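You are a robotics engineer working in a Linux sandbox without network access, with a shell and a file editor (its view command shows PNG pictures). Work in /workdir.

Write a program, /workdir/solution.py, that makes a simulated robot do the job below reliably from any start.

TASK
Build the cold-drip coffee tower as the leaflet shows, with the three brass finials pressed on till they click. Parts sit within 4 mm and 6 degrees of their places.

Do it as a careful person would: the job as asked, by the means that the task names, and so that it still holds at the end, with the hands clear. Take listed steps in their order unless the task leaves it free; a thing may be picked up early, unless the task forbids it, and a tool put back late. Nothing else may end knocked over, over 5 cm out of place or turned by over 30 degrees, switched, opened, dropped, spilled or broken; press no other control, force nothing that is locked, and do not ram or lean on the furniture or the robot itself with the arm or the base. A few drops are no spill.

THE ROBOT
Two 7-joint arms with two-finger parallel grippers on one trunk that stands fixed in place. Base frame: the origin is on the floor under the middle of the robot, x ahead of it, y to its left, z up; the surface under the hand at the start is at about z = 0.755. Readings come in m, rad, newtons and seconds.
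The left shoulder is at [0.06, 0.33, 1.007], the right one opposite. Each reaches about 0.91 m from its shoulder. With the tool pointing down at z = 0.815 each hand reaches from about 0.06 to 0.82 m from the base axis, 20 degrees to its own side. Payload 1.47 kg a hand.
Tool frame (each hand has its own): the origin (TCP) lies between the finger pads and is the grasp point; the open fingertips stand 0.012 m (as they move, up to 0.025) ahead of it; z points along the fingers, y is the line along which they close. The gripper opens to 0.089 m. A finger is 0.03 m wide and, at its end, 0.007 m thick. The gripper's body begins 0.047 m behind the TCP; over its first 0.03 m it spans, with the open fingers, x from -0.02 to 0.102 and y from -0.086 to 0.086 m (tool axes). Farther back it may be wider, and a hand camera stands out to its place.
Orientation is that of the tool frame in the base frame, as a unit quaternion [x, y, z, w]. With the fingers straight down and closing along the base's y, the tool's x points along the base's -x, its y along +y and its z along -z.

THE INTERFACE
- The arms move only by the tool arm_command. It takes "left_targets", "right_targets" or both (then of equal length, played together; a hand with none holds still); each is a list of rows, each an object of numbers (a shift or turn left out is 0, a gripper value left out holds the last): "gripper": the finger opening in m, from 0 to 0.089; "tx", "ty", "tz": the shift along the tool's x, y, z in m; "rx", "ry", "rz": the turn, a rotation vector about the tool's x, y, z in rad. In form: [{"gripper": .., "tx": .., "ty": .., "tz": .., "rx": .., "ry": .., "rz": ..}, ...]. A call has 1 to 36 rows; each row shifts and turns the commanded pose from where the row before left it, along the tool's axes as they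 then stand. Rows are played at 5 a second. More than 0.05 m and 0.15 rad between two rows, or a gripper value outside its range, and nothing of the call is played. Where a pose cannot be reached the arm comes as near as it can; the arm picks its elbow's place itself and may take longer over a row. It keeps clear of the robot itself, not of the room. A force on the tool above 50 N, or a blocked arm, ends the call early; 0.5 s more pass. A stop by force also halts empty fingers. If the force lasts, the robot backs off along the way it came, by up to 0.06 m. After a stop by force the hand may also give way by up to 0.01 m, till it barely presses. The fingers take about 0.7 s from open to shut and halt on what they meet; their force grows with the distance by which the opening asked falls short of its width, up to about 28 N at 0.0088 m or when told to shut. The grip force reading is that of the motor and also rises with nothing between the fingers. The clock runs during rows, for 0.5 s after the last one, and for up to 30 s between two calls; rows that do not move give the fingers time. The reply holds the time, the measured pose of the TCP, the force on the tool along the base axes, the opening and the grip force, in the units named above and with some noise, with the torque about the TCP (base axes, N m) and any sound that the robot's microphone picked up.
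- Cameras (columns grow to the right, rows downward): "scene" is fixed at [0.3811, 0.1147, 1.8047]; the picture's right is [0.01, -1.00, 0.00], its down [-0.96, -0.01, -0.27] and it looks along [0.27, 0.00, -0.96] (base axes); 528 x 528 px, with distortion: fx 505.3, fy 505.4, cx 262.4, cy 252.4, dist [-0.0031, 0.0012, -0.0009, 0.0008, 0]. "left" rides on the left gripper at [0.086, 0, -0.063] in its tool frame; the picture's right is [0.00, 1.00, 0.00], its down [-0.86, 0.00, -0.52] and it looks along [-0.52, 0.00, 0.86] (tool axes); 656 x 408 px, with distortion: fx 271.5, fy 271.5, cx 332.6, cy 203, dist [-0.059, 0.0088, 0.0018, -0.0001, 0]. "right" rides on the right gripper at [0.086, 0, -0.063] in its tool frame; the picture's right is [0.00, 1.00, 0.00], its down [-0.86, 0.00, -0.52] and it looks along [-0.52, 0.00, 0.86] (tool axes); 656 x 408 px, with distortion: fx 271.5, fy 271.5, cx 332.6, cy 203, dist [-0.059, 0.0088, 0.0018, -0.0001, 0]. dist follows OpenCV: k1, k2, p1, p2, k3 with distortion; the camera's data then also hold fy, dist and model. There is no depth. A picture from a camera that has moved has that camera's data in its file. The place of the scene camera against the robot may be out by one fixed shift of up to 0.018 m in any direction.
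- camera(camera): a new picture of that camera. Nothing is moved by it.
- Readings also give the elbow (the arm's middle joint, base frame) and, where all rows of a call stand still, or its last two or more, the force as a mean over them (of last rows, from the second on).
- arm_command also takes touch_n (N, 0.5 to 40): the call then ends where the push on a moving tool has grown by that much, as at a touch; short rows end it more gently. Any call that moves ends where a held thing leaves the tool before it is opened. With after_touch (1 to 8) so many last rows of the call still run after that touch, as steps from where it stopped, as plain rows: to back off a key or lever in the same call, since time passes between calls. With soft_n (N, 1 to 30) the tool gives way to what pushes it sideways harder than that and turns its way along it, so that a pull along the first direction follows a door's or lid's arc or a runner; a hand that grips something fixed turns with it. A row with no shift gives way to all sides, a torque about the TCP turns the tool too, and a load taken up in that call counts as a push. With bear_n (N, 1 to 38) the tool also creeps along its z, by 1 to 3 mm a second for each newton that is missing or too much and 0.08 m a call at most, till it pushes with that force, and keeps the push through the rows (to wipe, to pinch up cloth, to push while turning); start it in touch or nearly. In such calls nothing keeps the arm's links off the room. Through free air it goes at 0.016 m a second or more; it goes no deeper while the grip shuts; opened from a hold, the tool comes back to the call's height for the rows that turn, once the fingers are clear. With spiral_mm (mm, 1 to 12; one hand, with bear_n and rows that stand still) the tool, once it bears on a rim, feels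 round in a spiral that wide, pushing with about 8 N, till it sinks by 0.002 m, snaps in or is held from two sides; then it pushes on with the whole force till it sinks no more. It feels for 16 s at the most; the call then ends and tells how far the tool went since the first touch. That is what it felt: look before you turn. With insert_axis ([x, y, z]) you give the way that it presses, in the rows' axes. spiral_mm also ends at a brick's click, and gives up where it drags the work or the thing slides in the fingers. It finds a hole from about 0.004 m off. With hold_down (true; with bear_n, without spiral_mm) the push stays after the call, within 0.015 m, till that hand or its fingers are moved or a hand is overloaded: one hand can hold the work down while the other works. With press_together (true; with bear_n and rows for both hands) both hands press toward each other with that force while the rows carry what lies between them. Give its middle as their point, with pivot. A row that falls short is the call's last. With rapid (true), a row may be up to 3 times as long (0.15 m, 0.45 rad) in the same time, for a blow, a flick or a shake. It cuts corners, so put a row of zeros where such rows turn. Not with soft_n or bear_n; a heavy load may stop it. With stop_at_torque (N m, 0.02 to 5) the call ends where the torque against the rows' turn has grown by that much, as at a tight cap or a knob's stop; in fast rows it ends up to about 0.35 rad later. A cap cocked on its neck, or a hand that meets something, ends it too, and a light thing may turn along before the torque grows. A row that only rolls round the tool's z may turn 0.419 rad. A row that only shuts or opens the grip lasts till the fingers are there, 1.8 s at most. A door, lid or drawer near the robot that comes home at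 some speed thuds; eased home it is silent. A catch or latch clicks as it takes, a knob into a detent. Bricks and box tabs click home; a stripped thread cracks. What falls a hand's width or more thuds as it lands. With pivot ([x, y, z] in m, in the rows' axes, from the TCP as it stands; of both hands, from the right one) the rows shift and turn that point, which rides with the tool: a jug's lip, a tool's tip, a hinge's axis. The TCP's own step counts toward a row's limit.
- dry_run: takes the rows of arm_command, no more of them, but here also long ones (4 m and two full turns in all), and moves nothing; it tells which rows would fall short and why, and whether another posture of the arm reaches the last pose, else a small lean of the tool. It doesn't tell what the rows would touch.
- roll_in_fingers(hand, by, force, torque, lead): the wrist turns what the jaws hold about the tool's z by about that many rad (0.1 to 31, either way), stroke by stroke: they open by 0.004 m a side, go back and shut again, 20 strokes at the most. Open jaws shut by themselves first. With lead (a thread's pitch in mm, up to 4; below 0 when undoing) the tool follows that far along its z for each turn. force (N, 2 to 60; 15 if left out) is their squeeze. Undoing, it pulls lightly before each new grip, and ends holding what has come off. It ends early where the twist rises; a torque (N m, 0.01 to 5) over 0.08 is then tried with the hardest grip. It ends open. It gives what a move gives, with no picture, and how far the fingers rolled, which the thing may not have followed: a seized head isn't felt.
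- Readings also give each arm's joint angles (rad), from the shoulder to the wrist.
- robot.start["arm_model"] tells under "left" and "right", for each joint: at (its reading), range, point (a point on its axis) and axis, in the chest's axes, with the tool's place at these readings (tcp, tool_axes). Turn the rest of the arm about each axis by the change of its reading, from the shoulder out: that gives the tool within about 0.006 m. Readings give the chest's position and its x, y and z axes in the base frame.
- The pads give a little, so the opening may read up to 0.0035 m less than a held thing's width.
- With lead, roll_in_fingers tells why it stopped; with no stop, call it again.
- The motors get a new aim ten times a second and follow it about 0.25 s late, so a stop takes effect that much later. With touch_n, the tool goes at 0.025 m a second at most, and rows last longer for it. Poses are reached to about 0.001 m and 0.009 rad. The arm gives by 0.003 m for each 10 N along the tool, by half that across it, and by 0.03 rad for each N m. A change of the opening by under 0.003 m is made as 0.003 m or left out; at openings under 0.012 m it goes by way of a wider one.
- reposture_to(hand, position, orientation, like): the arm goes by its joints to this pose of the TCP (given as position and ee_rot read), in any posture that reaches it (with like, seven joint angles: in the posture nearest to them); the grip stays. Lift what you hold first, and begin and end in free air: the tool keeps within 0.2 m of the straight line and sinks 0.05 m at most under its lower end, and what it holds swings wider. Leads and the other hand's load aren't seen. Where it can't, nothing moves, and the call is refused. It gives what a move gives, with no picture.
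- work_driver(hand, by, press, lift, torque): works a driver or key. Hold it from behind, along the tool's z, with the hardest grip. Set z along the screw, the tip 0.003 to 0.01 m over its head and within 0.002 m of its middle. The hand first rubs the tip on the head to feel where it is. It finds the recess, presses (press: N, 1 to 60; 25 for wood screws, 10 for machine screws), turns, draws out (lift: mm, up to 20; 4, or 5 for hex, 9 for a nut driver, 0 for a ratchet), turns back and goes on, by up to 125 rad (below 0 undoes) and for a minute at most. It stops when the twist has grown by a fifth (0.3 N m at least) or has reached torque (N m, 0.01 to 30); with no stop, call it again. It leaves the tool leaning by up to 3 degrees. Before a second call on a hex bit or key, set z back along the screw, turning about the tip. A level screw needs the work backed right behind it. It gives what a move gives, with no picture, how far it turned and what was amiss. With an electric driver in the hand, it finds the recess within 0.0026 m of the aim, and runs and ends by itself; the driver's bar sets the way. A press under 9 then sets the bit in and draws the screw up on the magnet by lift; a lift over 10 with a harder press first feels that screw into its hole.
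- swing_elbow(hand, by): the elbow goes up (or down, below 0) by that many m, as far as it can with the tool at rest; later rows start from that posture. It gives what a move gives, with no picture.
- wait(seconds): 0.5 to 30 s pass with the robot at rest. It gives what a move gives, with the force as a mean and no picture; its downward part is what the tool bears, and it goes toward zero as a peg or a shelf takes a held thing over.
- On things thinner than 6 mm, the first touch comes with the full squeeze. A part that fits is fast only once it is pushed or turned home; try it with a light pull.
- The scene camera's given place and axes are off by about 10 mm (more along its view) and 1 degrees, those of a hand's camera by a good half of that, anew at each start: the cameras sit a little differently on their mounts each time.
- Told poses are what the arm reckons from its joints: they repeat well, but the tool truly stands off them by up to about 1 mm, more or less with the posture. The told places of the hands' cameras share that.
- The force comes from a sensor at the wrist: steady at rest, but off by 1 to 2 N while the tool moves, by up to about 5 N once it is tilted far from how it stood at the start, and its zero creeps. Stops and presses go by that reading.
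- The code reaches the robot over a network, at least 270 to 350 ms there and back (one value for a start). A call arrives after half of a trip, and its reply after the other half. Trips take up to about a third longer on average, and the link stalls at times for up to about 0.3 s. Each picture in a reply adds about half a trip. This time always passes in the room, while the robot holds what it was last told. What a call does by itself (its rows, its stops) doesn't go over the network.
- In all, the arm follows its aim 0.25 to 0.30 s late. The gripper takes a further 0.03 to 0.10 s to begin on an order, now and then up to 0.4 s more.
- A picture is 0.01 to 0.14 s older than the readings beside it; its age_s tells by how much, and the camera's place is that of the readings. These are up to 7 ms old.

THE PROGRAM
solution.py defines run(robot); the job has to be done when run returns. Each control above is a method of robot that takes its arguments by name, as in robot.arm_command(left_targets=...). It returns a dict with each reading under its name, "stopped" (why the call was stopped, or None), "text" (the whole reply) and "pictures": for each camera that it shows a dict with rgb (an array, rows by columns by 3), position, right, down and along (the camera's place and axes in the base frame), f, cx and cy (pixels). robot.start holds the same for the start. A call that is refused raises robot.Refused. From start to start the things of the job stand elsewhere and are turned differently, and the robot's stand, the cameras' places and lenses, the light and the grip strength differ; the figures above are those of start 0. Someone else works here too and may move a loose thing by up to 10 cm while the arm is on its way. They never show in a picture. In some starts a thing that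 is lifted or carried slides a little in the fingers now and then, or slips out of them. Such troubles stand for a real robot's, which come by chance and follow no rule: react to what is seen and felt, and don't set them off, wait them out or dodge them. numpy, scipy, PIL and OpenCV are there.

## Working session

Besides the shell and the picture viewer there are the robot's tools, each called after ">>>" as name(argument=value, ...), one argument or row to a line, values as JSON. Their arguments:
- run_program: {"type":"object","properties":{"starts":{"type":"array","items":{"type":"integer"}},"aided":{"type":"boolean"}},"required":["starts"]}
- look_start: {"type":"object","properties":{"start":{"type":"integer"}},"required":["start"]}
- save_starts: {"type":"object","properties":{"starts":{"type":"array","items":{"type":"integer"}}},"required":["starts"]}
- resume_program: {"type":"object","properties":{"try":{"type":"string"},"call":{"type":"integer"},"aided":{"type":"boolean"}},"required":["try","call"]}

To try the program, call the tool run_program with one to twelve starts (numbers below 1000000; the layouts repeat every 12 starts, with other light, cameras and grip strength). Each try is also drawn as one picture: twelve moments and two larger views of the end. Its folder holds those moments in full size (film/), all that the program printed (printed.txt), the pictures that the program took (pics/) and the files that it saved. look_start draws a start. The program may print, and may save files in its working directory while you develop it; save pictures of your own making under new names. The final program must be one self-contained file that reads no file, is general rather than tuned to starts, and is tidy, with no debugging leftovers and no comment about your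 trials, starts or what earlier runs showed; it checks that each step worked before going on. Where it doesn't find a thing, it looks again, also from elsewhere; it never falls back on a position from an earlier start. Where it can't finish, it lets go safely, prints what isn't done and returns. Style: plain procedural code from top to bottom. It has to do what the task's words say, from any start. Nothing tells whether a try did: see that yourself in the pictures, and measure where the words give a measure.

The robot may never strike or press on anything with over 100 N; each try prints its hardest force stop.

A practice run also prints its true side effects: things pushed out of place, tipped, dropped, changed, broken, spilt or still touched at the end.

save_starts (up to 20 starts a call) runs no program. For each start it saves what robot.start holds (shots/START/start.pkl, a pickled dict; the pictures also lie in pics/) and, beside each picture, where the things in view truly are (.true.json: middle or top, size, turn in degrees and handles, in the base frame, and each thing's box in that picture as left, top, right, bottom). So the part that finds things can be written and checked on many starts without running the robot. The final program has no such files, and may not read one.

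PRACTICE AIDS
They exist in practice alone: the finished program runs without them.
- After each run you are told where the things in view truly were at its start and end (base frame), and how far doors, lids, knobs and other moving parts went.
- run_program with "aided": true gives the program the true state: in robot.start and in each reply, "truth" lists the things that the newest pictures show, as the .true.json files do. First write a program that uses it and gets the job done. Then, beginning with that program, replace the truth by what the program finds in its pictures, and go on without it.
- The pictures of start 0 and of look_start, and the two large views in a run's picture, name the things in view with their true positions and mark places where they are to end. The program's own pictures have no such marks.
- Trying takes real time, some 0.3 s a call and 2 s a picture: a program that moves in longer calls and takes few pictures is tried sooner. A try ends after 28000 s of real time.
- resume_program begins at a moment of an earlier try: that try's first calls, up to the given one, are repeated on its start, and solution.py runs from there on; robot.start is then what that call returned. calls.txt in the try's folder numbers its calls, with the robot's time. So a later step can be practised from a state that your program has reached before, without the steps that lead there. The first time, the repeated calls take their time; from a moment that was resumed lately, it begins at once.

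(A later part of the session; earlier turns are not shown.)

```bash
cd /workdir && cat src/a_geometry.py src/b_motion.py
```

```text
"""Builds the cold-drip coffee tower with two arms and their hand cameras."""
import itertools
import math

import cv2
import numpy as np
from scipy.spatial import cKDTree
from scipy.spatial.transform import Rotation

MM = 0.001
DEG = math.pi / 180
UP = np.array([0.0, 0.0, 1.0])
HANDS = ("left", "right")
SHOULDER = {"left": np.array([0.06, 0.33, 1.007]), "right": np.array([0.06, -0.33, 1.007])}
TABLE = 0.755
TRAY_FLOOR = 0.760
PIN_CIRCLE = 65
THIRDS = (0, 120 * DEG, 240 * DEG)


# ---------------------------------------------------------------- poses

def pose(place=(0, 0, 0), turn=(0, 0, 0)):
    """A 4 x 4 pose from a place and a rotation vector."""
    T = np.eye(4)
    T[:3, :3] = cv2.Rodrigues(np.array(turn, float))[0]
    T[:3, 3] = place
    return T


def inverse(T):
    return np.linalg.inv(T)


def apply(T, points):
    return np.asarray(points) @ T[:3, :3].T + T[:3, 3]


def shifted(T, by):
    moved = T.copy()
    moved[:3, 3] += by
    return moved


def turn_between(A, B):
    """The rotation vector, in the axes of A, that turns A into B."""
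    return Rotation.from_matrix(A[:3, :3].T @ B[:3, :3]).as_rotvec()


def blend(A, B, share):
    T = A @ pose(turn=share * turn_between(A, B))
    T[:3, 3] = A[:3, 3] + share * (B[:3, 3] - A[:3, 3])
    return T


def tool_pose(stance):
    """A stance is x, y, z, heading and tilt: the fingers point down and lean to the heading, the camera's side."""
    return pose(stance[:3], stance[3] * UP) @ pose(turn=(math.pi, 0, 0)) @ pose(turn=(0, stance[4], 0))


def raised(stance, by):
    return stance + np.array([0, 0, by, 0, 0])


def unit(v):
    return v / np.maximum(np.linalg.norm(v, axis=-1, keepdims=True), 1e-12)


def level(angle):
    return np.array([math.cos(angle), math.sin(angle), 0.0])


def azimuth(v):
    return math.atan2(v[1], v[0])


def nearest_turn(angle, near, period=2 * math.pi):
    """The angle, changed by whole periods so that it comes nearest to another."""
    return angle + period * round((near - angle) / period)


def tilt_of(T):
    return math.acos(min(1, max(-1, T[2, 2])))


def level_distance(a, b):
    return math.hypot(a[0] - b[0], a[1] - b[1])


# ---------------------------------------------------------------- shapes, in mm from the middle of the foot

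def lathe(*profile, at=(0, 0)):
    """A turned solid; its (radius, height) profile runs outwards at the foot and inwards at the top."""
    return np.array([*at, 0.0]) * MM, np.array(profile, float) * MM


def box(xs, ys, zs, frame=np.eye(4)):
    low, high = np.sort(np.array([xs, ys, zs], float).T, axis=0) * MM
    return frame @ pose((low + high) / 2), (high - low) / 2


def post(length):
    return [lathe(*BORE, (11, 0), (11, length - 2), (10.5, length), (4, length), (4, length + 20), (2.6, length + 24), (0, length + 24))]


BORE = ((0, 15), (4.4, 15), (4.4, 0))
PINS = [PIN_CIRCLE * level(a)[:2] for a in THIRDS]
HUB = lathe((18, 0), (29.2, 0), (29.2, 10), (18, 10), (18, 0))
SHAPES = {
    "base": {"lathes": [lathe((0, 0), (88, 0), (88, 4), (86.5, 5), (86.5, 20), (84, 24), (33.2, 24), (33.2, 29), (30, 29), (30, 24), (0, 24))]
             + [lathe((4, 24), (4, 36), (2.6, 40), (0, 40), at=pin) for pin in PINS]},
    "carafe": {"lathes": [lathe((0, 0), (27, 0), (28, 4), (28, 58), (22.5, 72), (23.5, 83), (21, 83))]},
    "dark post": {"lathes": post(100)},
    "pale post": {"lathes": post(92)},
    "hub": {"lathes": [HUB]},
    "bracket": {"lathes": [HUB]
                + [lathe((4.7, 0), (12.5, 0), (12.5, 10), (4.7, 10), (4.7, 0), at=pin) for pin in PINS],
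                "boxes": [box((27, 58), (-10, 10), (0, 10), pose(turn=a * UP)) for a in THIRDS]},
    "chamber": {"lathes": [lathe((0, 0), (16.7, 0), (16.7, 12), (25, 12), (26, 15), (26, 68), (23, 68))]},
    "filter": {"lathes": [lathe((0, 0), (22, 0), (22, 3), (2, 3), (2, 53), (6.2, 53), (6.2, 65), (5.3, 66), (0, 66))]},
    "finial": {"lathes": [lathe(*BORE, (9.7, 0), (9.7, 16.5), (9, 20.1), (6.9, 23.3), (3.7, 25.4), (0, 26))]},
    "nozzle": {"lathes": [lathe((0, 0), (2.7, 0), (2.7, 12), (16.7, 12), (16.7, 22), (20.8, 22), (20.8, 25), (13.4, 25),
                                (13.4, 41), (9.1, 41), (9.1, 27), (0, 27))]},
    "reservoir": {"lathes": [lathe((0, 0), (8, 0), (8, 14), (13, 14), (28, 23), (28, 86), (25, 86))]},
    "lid": {"lathes": [lathe((0, 0), (24, 0), (24, 6), (28.5, 6), (28.5, 12), (8, 12), (8, 25), (6, 27), (0, 27))]},
    "holder": {"lathes": [lathe((21, 0), (21, 28), (18, 28), (18, 0))]},
    "peg": {"lathes": [lathe((4, 0), (4, 14), (0, 14))]},
    "collar": {"lathes": [lathe((13, 0), (13, 14), (9, 14), (9, 0))]},
    "tray": {"boxes": [box((122 * side, 125 * side), (-140, 140), (0, 12)) for side in (-1, 1)]
             + [box((-115, 115), (147 * side, 150 * side), (0, 12)) for side in (-1, 1)]},
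    "leaflet": {"boxes": [box((0, 3), (-210, 210), (0, 297), pose(turn=(0, 30 * DEG, 0)))]},
}


def fingertip(opening):
    """How far the fingertips stand ahead of the tool's origin."""
    return 0.0245 - 2.7 * (opening - 0.021) ** 2


def hand_boxes(opening):
    """The hand as boxes in the tool frame, the fingers first."""
    gap, tip = opening / 2 / MM, fingertip(opening) / MM
    boxes = []
    for xs, ys, zs in (((-15.5, 15.5), (gap, gap + 6.5), (tip - 40, tip)),
                       ((-7, 7), (gap, gap + 13), (tip - 40, tip - 17)),
                       ((-19, 19), (gap, gap + 16), (tip - 62, tip - 38)),
                       ((-12, 12), (gap, gap + 29), (tip - 62, tip - 47)),
                       ((-12, 12), (gap, gap + 42), (-100, tip - 57))):
        boxes += [box(xs, side * np.array(ys), zs) for side in (-1, 1)]
    return boxes + [box((-33, 33), (-53, 53), (-100, -47)), box((-40, 40), (-55, 55), (-190, -100)),
                    box((-50, 50), (-50, 50), (-300, -190)), box((66, 112), (-20, 20), (-102, -56)),
                    box((30, 80), (-8, 8), (-130, -80))]


def surface_points(shape, spacing):
    """Points all over a shape."""
    points = []
    for centre, profile in shape.get("lathes", ()):
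        for a, b in zip(profile, profile[1:]):
            for r, z in np.linspace(a, b, 2 + int(np.linalg.norm(b - a) / spacing)):
                angles = np.linspace(0, 2 * math.pi, 4 + int(2 * math.pi * r / spacing), endpoint=False)
                points.append(centre + np.c_[r * np.cos(angles), r * np.sin(angles), np.full(len(angles), z)])
    for frame, half in shape.get("boxes", ()):
        axes = [np.linspace(-h, h, 2 + int(2 * h / spacing)) for h in half]
        points.append(apply(frame, np.stack(np.meshgrid(*axes), -1).reshape(-1, 3)))
    return np.vstack(points)


for name, outline in SHAPES.items():
    outline["points"] = surface_points(outline, 0.012 if name in ("leaflet", "base", "tray") else 0.005)
    outline["height"] = outline["points"][:, 2].max()
    outline["radius"] = np.linalg.norm(outline["points"][:, :2], axis=1).max()
    outline["middle"] = outline["height"] / 2 * UP
    inward = 0 if name in ("bracket", "hub") else 0.2
    outline["core"] = outline["points"] + inward * (outline["middle"] - outline["points"])
    girth = np.linalg.norm(outline["points"][:, :2], axis=1)
    outline["probes"] = np.random.default_rng(0).choice(outline["points"], 30, p=girth / girth.sum()) * (1 - inward, 1 - inward, 1)
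    outline["reach"] = np.linalg.norm(outline["points"] - outline["middle"], axis=1).max()


def points_of(thing):
    return apply(thing["pose"], SHAPES[thing["kind"]]["points"])


def middle_of(thing):
    return apply(thing["pose"], SHAPES[thing["kind"]]["middle"])


def box_distance(boxes, points):
    """The least distance from any of the points to any of the boxes; below zero inside."""
    least = 1.0
    for frame, half in boxes if len(points) else ():
        beyond = np.abs((points - frame[:3, 3]) @ frame[:3, :3]) - half
        distance = np.linalg.norm(np.maximum(beyond, 0), axis=1) + np.minimum(beyond.max(axis=1), 0)
        least = min(least, distance.min())
    return least


def arm_posture(hand, tool):
    """Stretch (1 is straight), wrist joints 5 to 7, wrist and elbow with the elbow up."""
    axis = tool[:3, 2]
    flange = tool[:3, 3] - 0.247 * axis - SHOULDER[hand]
    out = level(azimuth(flange))
    offset = unit(out + 0.3 * UP - (out + 0.3 * UP) @ axis * axis)
    for _ in range(8):
        wrist = flange - 0.076 * offset
        span, out = np.linalg.norm(wrist), level(azimuth(wrist))
        slope = math.asin(wrist[2] / span) - math.acos(np.clip((span ** 2 + 0.0347) / (0.7024 * span), -1, 1))
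        forearm = out * math.cos(slope - 0.2225) + UP * math.sin(slope - 0.2225)
        bend = math.atan2(forearm @ offset, forearm @ axis)
        offset = unit(offset + 2 * (forearm - forearm @ axis * axis))
    elbow = wrist - 0.3512 * (out * math.cos(slope) + UP * math.sin(slope))
    hinge = np.cross(offset, axis)
    roll = math.acos(np.clip(hinge @ np.cross(UP, out), -1, 1))
    spin = math.atan2(offset @ tool[:3, 1], offset @ tool[:3, 0])
    return span / 0.6489, roll, bend, spin, wrist + SHOULDER[hand], elbow + SHOULDER[hand]


# ---------------------------------------------------------------- moving

RIG = {}
THINGS = []
PARK = {"left": np.array([0.45, 0.45, 1.05, 0, 25 * DEG]), "right": np.array([0.45, -0.45, 1.05, 0, 25 * DEG])}
PARK_JOINTS = [-0.33, -0.55, 0, 2.45, 0.17, 0.83, -0.45]
OPEN = 0.089
STILL = {"tz": 0.0}
DEAD_BAND = np.diag([0.0005] * 3 + [0.004] * 3) ** 2


def reading(hand, name):
    return np.array(RIG["now"][hand + "_" + name])


def tool(hand):
    return pose(reading(hand, "position"), Rotation.from_quat(reading(hand, "ee_rot")).as_rotvec())


def stance_of(T, near=0.0):
    return np.array([*T[:3, 3], nearest_turn(azimuth(T[:3, 1]) + math.pi / 2, near), math.atan2(T[2, 0], -T[2, 2])])


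def aimed(hand):
    """The stance that the hand has been told to keep."""
    return stance_of(RIG[hand]["aim"], RIG[hand]["heading"])


def along(stances, step, swing):
    """The stances on the way through the given ones, at most a step and a swing apart."""
    way = []
    for a, b in zip(stances, stances[1:]):
        count = math.ceil(max(np.linalg.norm((b - a)[:3]) / step, np.linalg.norm((b - a)[3:]) / swing, 1e-6))
        way += list(np.linspace(a, b, count + 1)[1:])
    return way


def order(control, **arguments):
    """Calls a control of the robot and listens for clicks; tells whether it ran to its end."""
    try:
        RIG["now"] = getattr(RIG["robot"], control)(**arguments)
    except RIG["robot"].Refused:
        return False
    RIG["clicked"] |= any(sound in str(RIG["now"].get("heard")) for sound in ("snap", "click"))
    return not RIG["now"].get("stopped")


def play(hand, rows, **options):
    return all(order("arm_command", **{hand + "_targets": rows[first:first + 36]}, **options) for first in range(0, len(rows), 36))


def track_aim(hand, aim, finished):
    """Rows add to the commanded pose, which readings show only within a dead band: a Kalman filter follows it."""
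    reached, moved = tool(hand), aim[:3, 3] - RIG[hand]["aim"][:3, 3]
    off = np.r_[reached[:3, 3] - aim[:3, 3], aim[:3, :3] @ turn_between(aim, reached)]
    lever = np.eye(6)
    lever[:3, 3:] = np.cross(np.eye(3), -moved)
    drift = 0.0002 + 0.001 * np.linalg.norm(moved) + (0 if finished else 0.0005)
    doubt = lever @ RIG[hand]["doubt"] @ lever.T + np.diag([drift] * 3 + [0.0005] * 3) ** 2
    if np.linalg.norm(off[:3]) > 0.006 or np.linalg.norm(off[3:]) > 0.04:
        doubt = doubt + 400 * DEAD_BAND
    gain = doubt @ np.linalg.inv(doubt + DEAD_BAND)
    change = gain @ off
    RIG[hand]["aim"] = shifted(aim @ pose(turn=aim[:3, :3].T @ change[3:]), change[:3])
    RIG[hand]["doubt"] = doubt - gain @ doubt


def glide(hand, stances, step=0.035, settle=2, opening=None, pressing=False, **options):
    """Moves through the stances in straight lines; tells whether nothing stopped it."""
    aim, rows, corners = RIG[hand]["aim"], [], [aimed(hand), *stances]
    for stance in along(corners, step, 0.13):
        goal = tool_pose(stance)
        change = [*(inverse(aim) @ goal)[:3, 3], *turn_between(aim, goal)]
        rows.append(dict(zip(("tx", "ty", "tz", "rx", "ry", "rz"), map(float, change))))
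        aim = goal
    if opening is not None:
        rows[0]["gripper"] = float(min(opening, OPEN))
    finished, end = play(hand, rows + [STILL] * settle, **options), corners[-1]
    if not finished:
        reached = tool(hand)
        end = min([corners[0], *along(corners, 0.0003, 0.003)],
                  key=lambda stance: np.linalg.norm((stance - stance_of(reached, stance[3])) * (1, 1, 1, 0.1, 0.1)))
    RIG[hand]["heading"] = end[3]
    if pressing and finished:
        RIG[hand]["aim"] = aim
    else:
        track_aim(hand, tool_pose(end), finished)
    return finished


def set_fingers(hand, opening):
    play(hand, [{"gripper": float(np.clip(opening, 0, OPEN))}, STILL])


def reposture(hand):
    """Takes the parked stance with the elbow up and the wrist straight."""
    place = tool_pose(PARK[hand])
    order("reposture_to", hand=hand, position=place[:3, 3].tolist(), like=PARK_JOINTS,
          orientation=Rotation.from_matrix(place[:3, :3]).as_quat().tolist())
    RIG[hand].update(aim=tool(hand), doubt=DEAD_BAND, heading=0.0)


def raise_elbow(hand):
    """Brings the elbow back up, where the planner expects it."""
    sag = arm_posture(hand, tool(hand))[5][2] - reading(hand, "elbow")[2]
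    if sag > 0.03:
        order("swing_elbow", hand=hand, by=float(sag))
        play(hand, [STILL] * 2)
        track_aim(hand, RIG[hand]["aim"], False)


# ---------------------------------------------------------------- planning ways

def obstacles(*without):
    return np.vstack([-UP] + [points_of(thing) for thing in THINGS if not any(thing is other for other in without)])


def outward(hand, place):
    return azimuth(place[:3] - SHOULDER[hand])


def strain(hand, stance):
    """How awkward a stance is for the arm: 0 is easy, above 1 it is out of the question."""
    stretch, roll, bend, spin = arm_posture(hand, tool_pose(stance))[:4]
    return max(0, (stretch - 0.88) / 0.095, (roll - 0.9) / 0.7, (0.65 - bend) / 0.4, (abs(spin) - 1.7) / 1.2)


def room(hand, stance, boxes, points):
    """The least distance of hand and forearm from the points, and of all but the fingertips from the trays."""
    T = tool_pose(stance)
    near = apply(inverse(T), points)
    near = near[(np.abs(near[:, :2] - (0.03, 0)) < 0.13).all(axis=1) & (near[:, 2] < 0.07)]
    wrist, elbow = arm_posture(hand, T)[4:]
    share = np.clip((points - wrist) @ (elbow - wrist) / 0.123, 0, 1)
    forearm = np.linalg.norm(points - wrist - share[:, None] * (elbow - wrist), axis=1).min(initial=1) - 0.085
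    lowest = min(T[2] @ frame[:, 3] - np.abs(T[2, :3]) @ half for frame, half in boxes[2:]) if T[2, 3] < 0.9 else T[2, 3]
    return min(box_distance(boxes, near), forearm, lowest - TRAY_FLOOR, 0.04)


def margin_for(hand, opening, load):
    """A function that tells how much room the hand and its load have at a stance."""
    boxes, points = hand_boxes(opening), obstacles(load)
    tree = cKDTree(points)
    carried = apply(load["grip"], SHAPES[load["kind"]]["points"]) if load else fingertip(opening) * UP[None]

    def margin(stance):
        held = apply(tool_pose(stance), carried)
        gap = min(tree.query(held, distance_upper_bound=0.04)[0].min(), held[:, 2].min() - TRAY_FLOOR)
        return min(gap, room(hand, stance, boxes, points))

    return margin


def crowding_between(hand, start, goal, margin):
    """A function that tells how cramped a stance on the way is: 0 with ample room, 1 in touch, more if it is out of reach."""
    ends = ((start, margin(start)), (goal, max(0, margin(goal))))
    awkward = max(0.9, strain(hand, start), strain(hand, goal))

    def crowding(stance):
        wanted = min(0.025, *(gap + 0.15 * level_distance(stance, end) for end, gap in ends)) - 0.002
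        return max(0, (wanted - margin(stance)) / max(wanted, 0.005), 6 * (strain(hand, stance) - awkward))

    return crowding


def plain_ways(start, goal):
    """Ways up, across and down, some with a bend toward the robot or with the hand at an easier tilt."""
    ways = [[goal]]
    for height in np.arange(min(start[2], goal[2]), max(start[2], goal[2], 1.0) + 0.2, 0.025):
        first, last = (raised(stance, max(0, height - stance[2])) for stance in (start, goal))
        ways.append([first, last, goal])
        for back, upright in ((0.0, 0.4), (0.1, 1), (0.1, 0.4), (0.18, 0.4)):
            middle = (first + last) / 2 * (1, 1, 1, 1, upright) - (back, 0, 0, 0, 0)
            ways.append([first, middle, last, goal])
        easy = [np.r_[stance[:4], np.clip(stance[4], 15 * DEG, 25 * DEG)] for stance in (first, last)]
        for stub in (0.04, 1) if max(abs(start[4] - 20 * DEG), abs(goal[4] - 20 * DEG)) > 15 * DEG else ():
            out, home = (raised(end, min(stub, top[2] - end[2])) for end, top in ((start, first), (goal, last)))
            ways += [[out, *easy, home, goal], [out, (easy[0] + easy[1]) / 2, last, goal]]
    return ways


def plain_route(start, goal, crowding, loaded):
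    """The best of the plain ways, if one is free; a load is rather not carried toward the table's edge."""
    best, choices = (math.inf, None), []
    for way in plain_ways(start, goal):
        swerve = min(start[0], goal[0]) - min(stance[0] for stance in [start, *way])
        choices.append((0.01 * len(along([start, *way], 0.01, 0.04)) + 12 * swerve * loaded, way))
    for length, way in sorted(choices, key=lambda pair: pair[0]):
        worst = 0
        for stance in along([start, *way], 0.02, 0.12):
            if worst > 0.5 or length + 3 * worst >= best[0]:
                break
            worst = max(worst, crowding(stance))
        best = cheapest(best, (length + 3 * worst, way)) if worst <= 0.5 else best
    return best[1]


def winding_route(start, goal, free):
    """A way through free stances, if two trees that grow at random from its ends meet; its needless corners are cut."""
    chance, trees = np.random.default_rng(0), ([[start]], [[goal]])
    low, high = np.minimum(start, goal) - (0.1, 0.15, 0, 0.3, 0.2), np.maximum(start, goal) + (0.05, 0.15, 0.15, 0.3, 0.5)
    for trial in range(400):
        target, branches = chance.uniform(low, high), {}
        for side in (trial % 2, 1 - trial % 2):
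            branch = min(trees[side], key=lambda branch: np.linalg.norm((branch[-1] - target) * (1, 1, 1, 0.15, 0.15)))
            for stance in itertools.takewhile(free, along([branch[-1], target], 0.015, 0.1)):
                branch = branch + [stance]
                trees[side].append(branch)
            target, branches[side] = branch[-1], branch
        if np.allclose(branches[0][-1], branches[1][-1]):
            ahead, way = branches[0][1:] + branches[1][::-1], [start]
            while ahead:
                last = next((k for k in range(len(ahead) - 1, 0, -2) if all(map(free, along([way[-1], ahead[k]], 0.015, 0.1)))), 0)
                way, ahead = way + [ahead[last]], ahead[last + 1:]
            return way[1:]
    return None


def travel(hand, goal, opening=None, load=None):
    """Goes to a stance round all that is known, slowly and by feel where no plain way is free; tells whether the hand got there."""
    if abs(reading(hand, "joint angles")[0]) > 2 and goal is not PARK[hand]:
        park(hand, load)
    start, care = aimed(hand), {}
    crowding = crowding_between(hand, start, goal, margin_for(hand, max(reading(hand, "width"), opening or 0), load))
    way = plain_route(start, goal, crowding, load is not None)
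    for most in (0.2, 0.55):
        if way is None and crowding(goal) < most:
            way, care = winding_route(start, goal, lambda stance: crowding(stance) < most), {"touch_n": 10, "step": 0.01}
    arrived = way is not None and glide(hand, way, opening=opening, settle=3, **care)
    if arrived and goal is not PARK[hand]:
        raise_elbow(hand)
    return arrived and np.linalg.norm(tool(hand)[:3, 3] - goal[:3]) < 0.01


def park(hand, load=None):
    for _ in range(3):
        if np.linalg.norm(aimed(hand) - PARK[hand]) < 0.05 or travel(hand, PARK[hand], load=load):
            if np.abs(reading(hand, "joint angles") - PARK_JOINTS).max() > 0.45:
                reposture(hand)
            return


def make_way_for(hand):
    park(HANDS[hand == "left"])


def cheapest(*choices):
    return min(choices, key=lambda choice: choice[0])


def best_stance(hand, stances, opening, lift, points, limit=math.inf):
    """The cost and the best, under a limit, of some stances at about one place, which the hand comes down to from lift above."""
    boxes, choices, best = hand_boxes(opening), [], (limit, None)
    for stance in stances:
        awkward = max(strain(hand, stance), strain(hand, raised(stance, lift)))
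        choices.append((awkward ** 2 + 20 * max(0, awkward - 1) + 0.1 * (stance[3] - outward(hand, stance)) ** 2, stance))
    for cost, stance in sorted(choices, key=lambda pair: pair[0]):
        if cost < best[0]:
            tips = apply(tool_pose(stance), finger_corners(opening))[:, 2].min()
            apart = np.linalg.norm(points[:, :2] - stance[:2], axis=1)
            near = points[(apart < 0.5) & ((points[:, 2] > tips - 0.001) | (apart > 0.045 + opening / 2))]
            gap = min(room(hand, raised(stance, up), boxes, near) for up in (0, 0.02, 0.045, max(lift, 0.07)))
            best = cheapest(best, (cost + (max(0, 0.018 - gap) / 0.012) ** 2 + 3000 * max(0, 0.002 - gap), stance))
    return best


# ---------------------------------------------------------------- planning grasps

# Holds on a part: its width there, the lowest height for a fingertip and the middle of the contact; in mm.
# The first serves for building, the others only for moving the part out of an awkward place.
HOLDS = {"carafe": [(56, 26, 43), (56, 4, 24)],
         "dark post": [(22, 68, 86), (22, 32, 50), (22, -4, 16)],
         "pale post": [(22, 60, 78), (22, 28, 46), (22, -4, 16)],
         "bracket": [(20, 1.5, 10)],
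         "chamber": [(52, 30, 48), (52, 0, 24)],
         "filter": [(12.6, 50, 60), (44, -20, 1.5)],
         "finial": [(19, 3, 11), (19, -20, 8)],
         "nozzle": [(26.4, 27, 35), (41.4, -10, 23.5)],
         "reservoir": [(56, 38, 56), (56, 0, 34)],
         "lid": [(16, 14, 21), (57, -20, 9)]}
ABOVE, HOVER = 0.07, 0.028


def finger_corners(opening):
    return np.array([(x, 0, fingertip(opening) - back) for x in (-0.0155, 0.0155) for back in (0, 0.03)])


def leaning(part):
    return tilt_of(part["pose"]) > 3 * DEG


def headings(hand, place, spread=120):
    return outward(hand, place) + np.arange(-spread, spread + 1, 10) * DEG


def aligned(part, heading):
    """The nearest heading that runs along an arm of a bracket; any will do for the round parts."""
    return nearest_turn(azimuth(part["pose"][:3, 0]) + math.pi, heading, THIRDS[1]) if part["kind"] == "bracket" else heading


def skew_of(part, heading):
    """How far a part leans toward one of the fingers."""
    return math.asin(np.clip(part["pose"][:3, 2] @ level(heading + math.pi / 2), -1, 1))


def contact_of(part, hold, heading):
    """The point of a part that comes between the finger pads; a bracket is taken by an arm."""
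    arm = level(heading - azimuth(part["pose"][:3, 0])) * (0.0426 if part["kind"] == "bracket" else 0)
    return apply(part["pose"], hold[2] * MM * UP - arm)


def squeezed(part, hold, heading):
    """The pose to which the shutting fingers turn a part."""
    contact, hinge = contact_of(part, hold, heading), unit(np.cross(level(heading + math.pi / 2), part["pose"][:3, 2]))
    return pose(contact, skew_of(part, heading) * hinge) @ shifted(part["pose"], -contact)


def grasp(part, hold, heading, tilt):
    """The stance that takes a part, with the fingertips clear of its support."""
    (width, floor, middle), contact, at = np.array(hold) * MM, contact_of(part, hold, heading), squeezed(part, hold, heading)
    rise = min(contact[2] - points_of(part)[:, 2].min() - 0.0015, 0.014 + (middle - floor - 0.014) * at[2, 2] ** 2)
    slope, side = math.tan(max(abs(tilt), 1e-6)), 1 if tilt >= 0 else -1
    ahead = (min(rise / slope, 0.031 / math.cos(tilt) - rise * slope) - rise * slope) / 2
    corner = contact - rise * UP - side * ahead * level(heading)
    stance = np.array([*apply(tool_pose([*corner, heading, tilt]), (side * 0.0155, 0, -fingertip(width))), heading, tilt])
    lowest = apply(inverse(at) @ tool_pose(stance), finger_corners(width))[:, 2].min()
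    upward = np.r_[at[:2, 2], max(at[2, 2], 0) ** 4]
    stance[:3] += max(0, floor - lowest) * upward / max(upward @ at[:3, 2], 0.5)
    return stance


def purchase(part, hold, stance):
    """How deep the middle of the contact lies between the finger pads."""
    x, _, z = apply(inverse(tool_pose(stance)), contact_of(part, hold, stance[3]))
    return min(0.0155 - abs(x), fingertip(hold[0] * MM) - z)


def fits_hand(part, hold, stance, opening):
    """Whether nothing of the hand but its pads touches the part, open or shut."""
    back = inverse(tool_pose(stance))
    return all(box_distance(hand_boxes(gap), apply(back @ at, SHAPES[part["kind"]]["points"])) > 0
               for gap, at in ((opening, part["pose"]), (hold[0] * MM + 0.004, squeezed(part, hold, stance[3]))))


def righting_tilt(grip):
    """The tilt of the hand at which the held part stands upright."""
    return math.atan2(grip[0, 2], -grip[2, 2])


def holding_over(part, seat, heading):
    """The stance near a heading that has a held part, with its grip, at a seat; a leaning seat leaves the way of leaning free."""
    grip, anchor = part["grip"], SHAPES[part["kind"]]["middle"] * math.sin(tilt_of(seat))
    tilt = righting_tilt(grip) - math.copysign(tilt_of(seat), righting_tilt(grip))
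    if part["kind"] == "bracket":
        own = azimuth((tool_pose([0, 0, 0, 0, tilt]) @ grip)[:3, 0])
        heading = nearest_turn(azimuth(seat[:3, 0]) - own, heading, THIRDS[1])
    return np.array([*(apply(seat, anchor) - apply(tool_pose([0, 0, 0, heading, tilt]) @ grip, anchor)), heading, tilt])


def ways_to_take(part, roughly):
    """The cost, hand, hold and stance of each way to take a part, the likeliest first."""
    ways, place, axis = [], middle_of(part), azimuth(part["pose"][:3, 2])
    tilts = np.arange(24 if part["kind"] == "bracket" else -24 if leaning(part) or roughly else 0, 61, 6) * DEG
    for hand, (rank, hold) in itertools.product(HANDS, enumerate(HOLDS[part["kind"]][:None if roughly else 1])):
        turns = (nearest_turn(axis, heading, 10 * DEG) for heading in headings(hand, place, 180 if leaning(part) else 120))
        for heading in {round(aligned(part, heading), 5) for heading in turns}:
            skew = abs(skew_of(part, heading))
            for pick in (grasp(part, hold, heading, tilt) for tilt in tilts if skew < (45 if roughly else 12) * DEG):
                cost = rank + 4 * skew + 8 * skew ** 2 + 1000 * max(0, 0.0037 - purchase(part, hold, pick))
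                ways.append((cost, hand, hold, pick))
    return sorted(ways, key=lambda way: way[0] + 0.1 * abs(way[3][3] - outward(way[1], place)) + 0.1 * abs(way[3][4] - 15 * DEG))


def plan_placing(hand, part, goals, points, limit):
    """The cost, if under a limit, of bringing a held part to the best of some goals, with that goal and the stance there."""
    best = (limit, None, None)
    for goal in goals:
        at, start = goal["pose"][:3, 3], part["pose"][:3, 3]
        places = [holding_over(part, goal["pose"], heading) for heading in headings(hand, at)]
        cost = goal["cost"] + 0.8 * (places[0][4] - 15 * DEG) ** 2
        cost += 0.2 + 3 * abs(start[1] - at[1]) if (hand == "left") != (start[1] > at[1]) else 0
        if cost < best[0] and -30 * DEG < places[0][4] < 92 * DEG:
            if tilt_of(goal["pose"]) > 80 * DEG:
                places = [place for place in places if (tool_pose(place) @ part["grip"])[:3, 2] @ level(outward(hand, at)) > -0.5]
            places = {round(place[3], 4): place for place in places}.values()
            placing, place = best_stance(hand, places, part["hold"][0] * MM + 0.008, goal["depth"] + HOVER, points, best[0] - cost)
            best = best if place is None else (cost + placing, goal, place)
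    return best


def plan_transfer(part, goals, roughly, limit):
    """The cost, if under a limit, and the plan for taking a part and bringing it to one of some goals."""
    points, best, placings = obstacles(part), (limit, None), {}
    least = min(goal["cost"] for goal in goals)
    for cost, hand, hold, pick in ways_to_take(part, roughly):
        held = {**part, "hold": hold, "grip": inverse(tool_pose(pick)) @ squeezed(part, hold, pick[3])}
        alike, skew = (hand, hold, round(righting_tilt(held["grip"]) / (2 * DEG))), abs(skew_of(part, pick[3]))
        for spare, extra in ((0.02, 0), (0.009, 1.5)):
            opening = hold[0] * MM / math.cos(skew) + 0.031 * math.tan(skew) + spare
            left = best[0] - cost - extra - placings.get(alike, (least,))[0]
            picking, free = best_stance(hand, [pick] if left > 0 and opening < OPEN else [], opening - 0.002, ABOVE, points, left)
            if free is not None and fits_hand(part, hold, pick, opening):
                if alike not in placings:
                    placings[alike] = plan_placing(hand, held, goals, points, best[0])
                placing, goal, place = placings[alike]
                plan = {"part": part, "hand": hand, "hold": hold, "opening": opening, "pick": pick, "goal": goal, "place": place}
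                best = cheapest(best, (cost + extra + picking + placing, plan))
    return best
```

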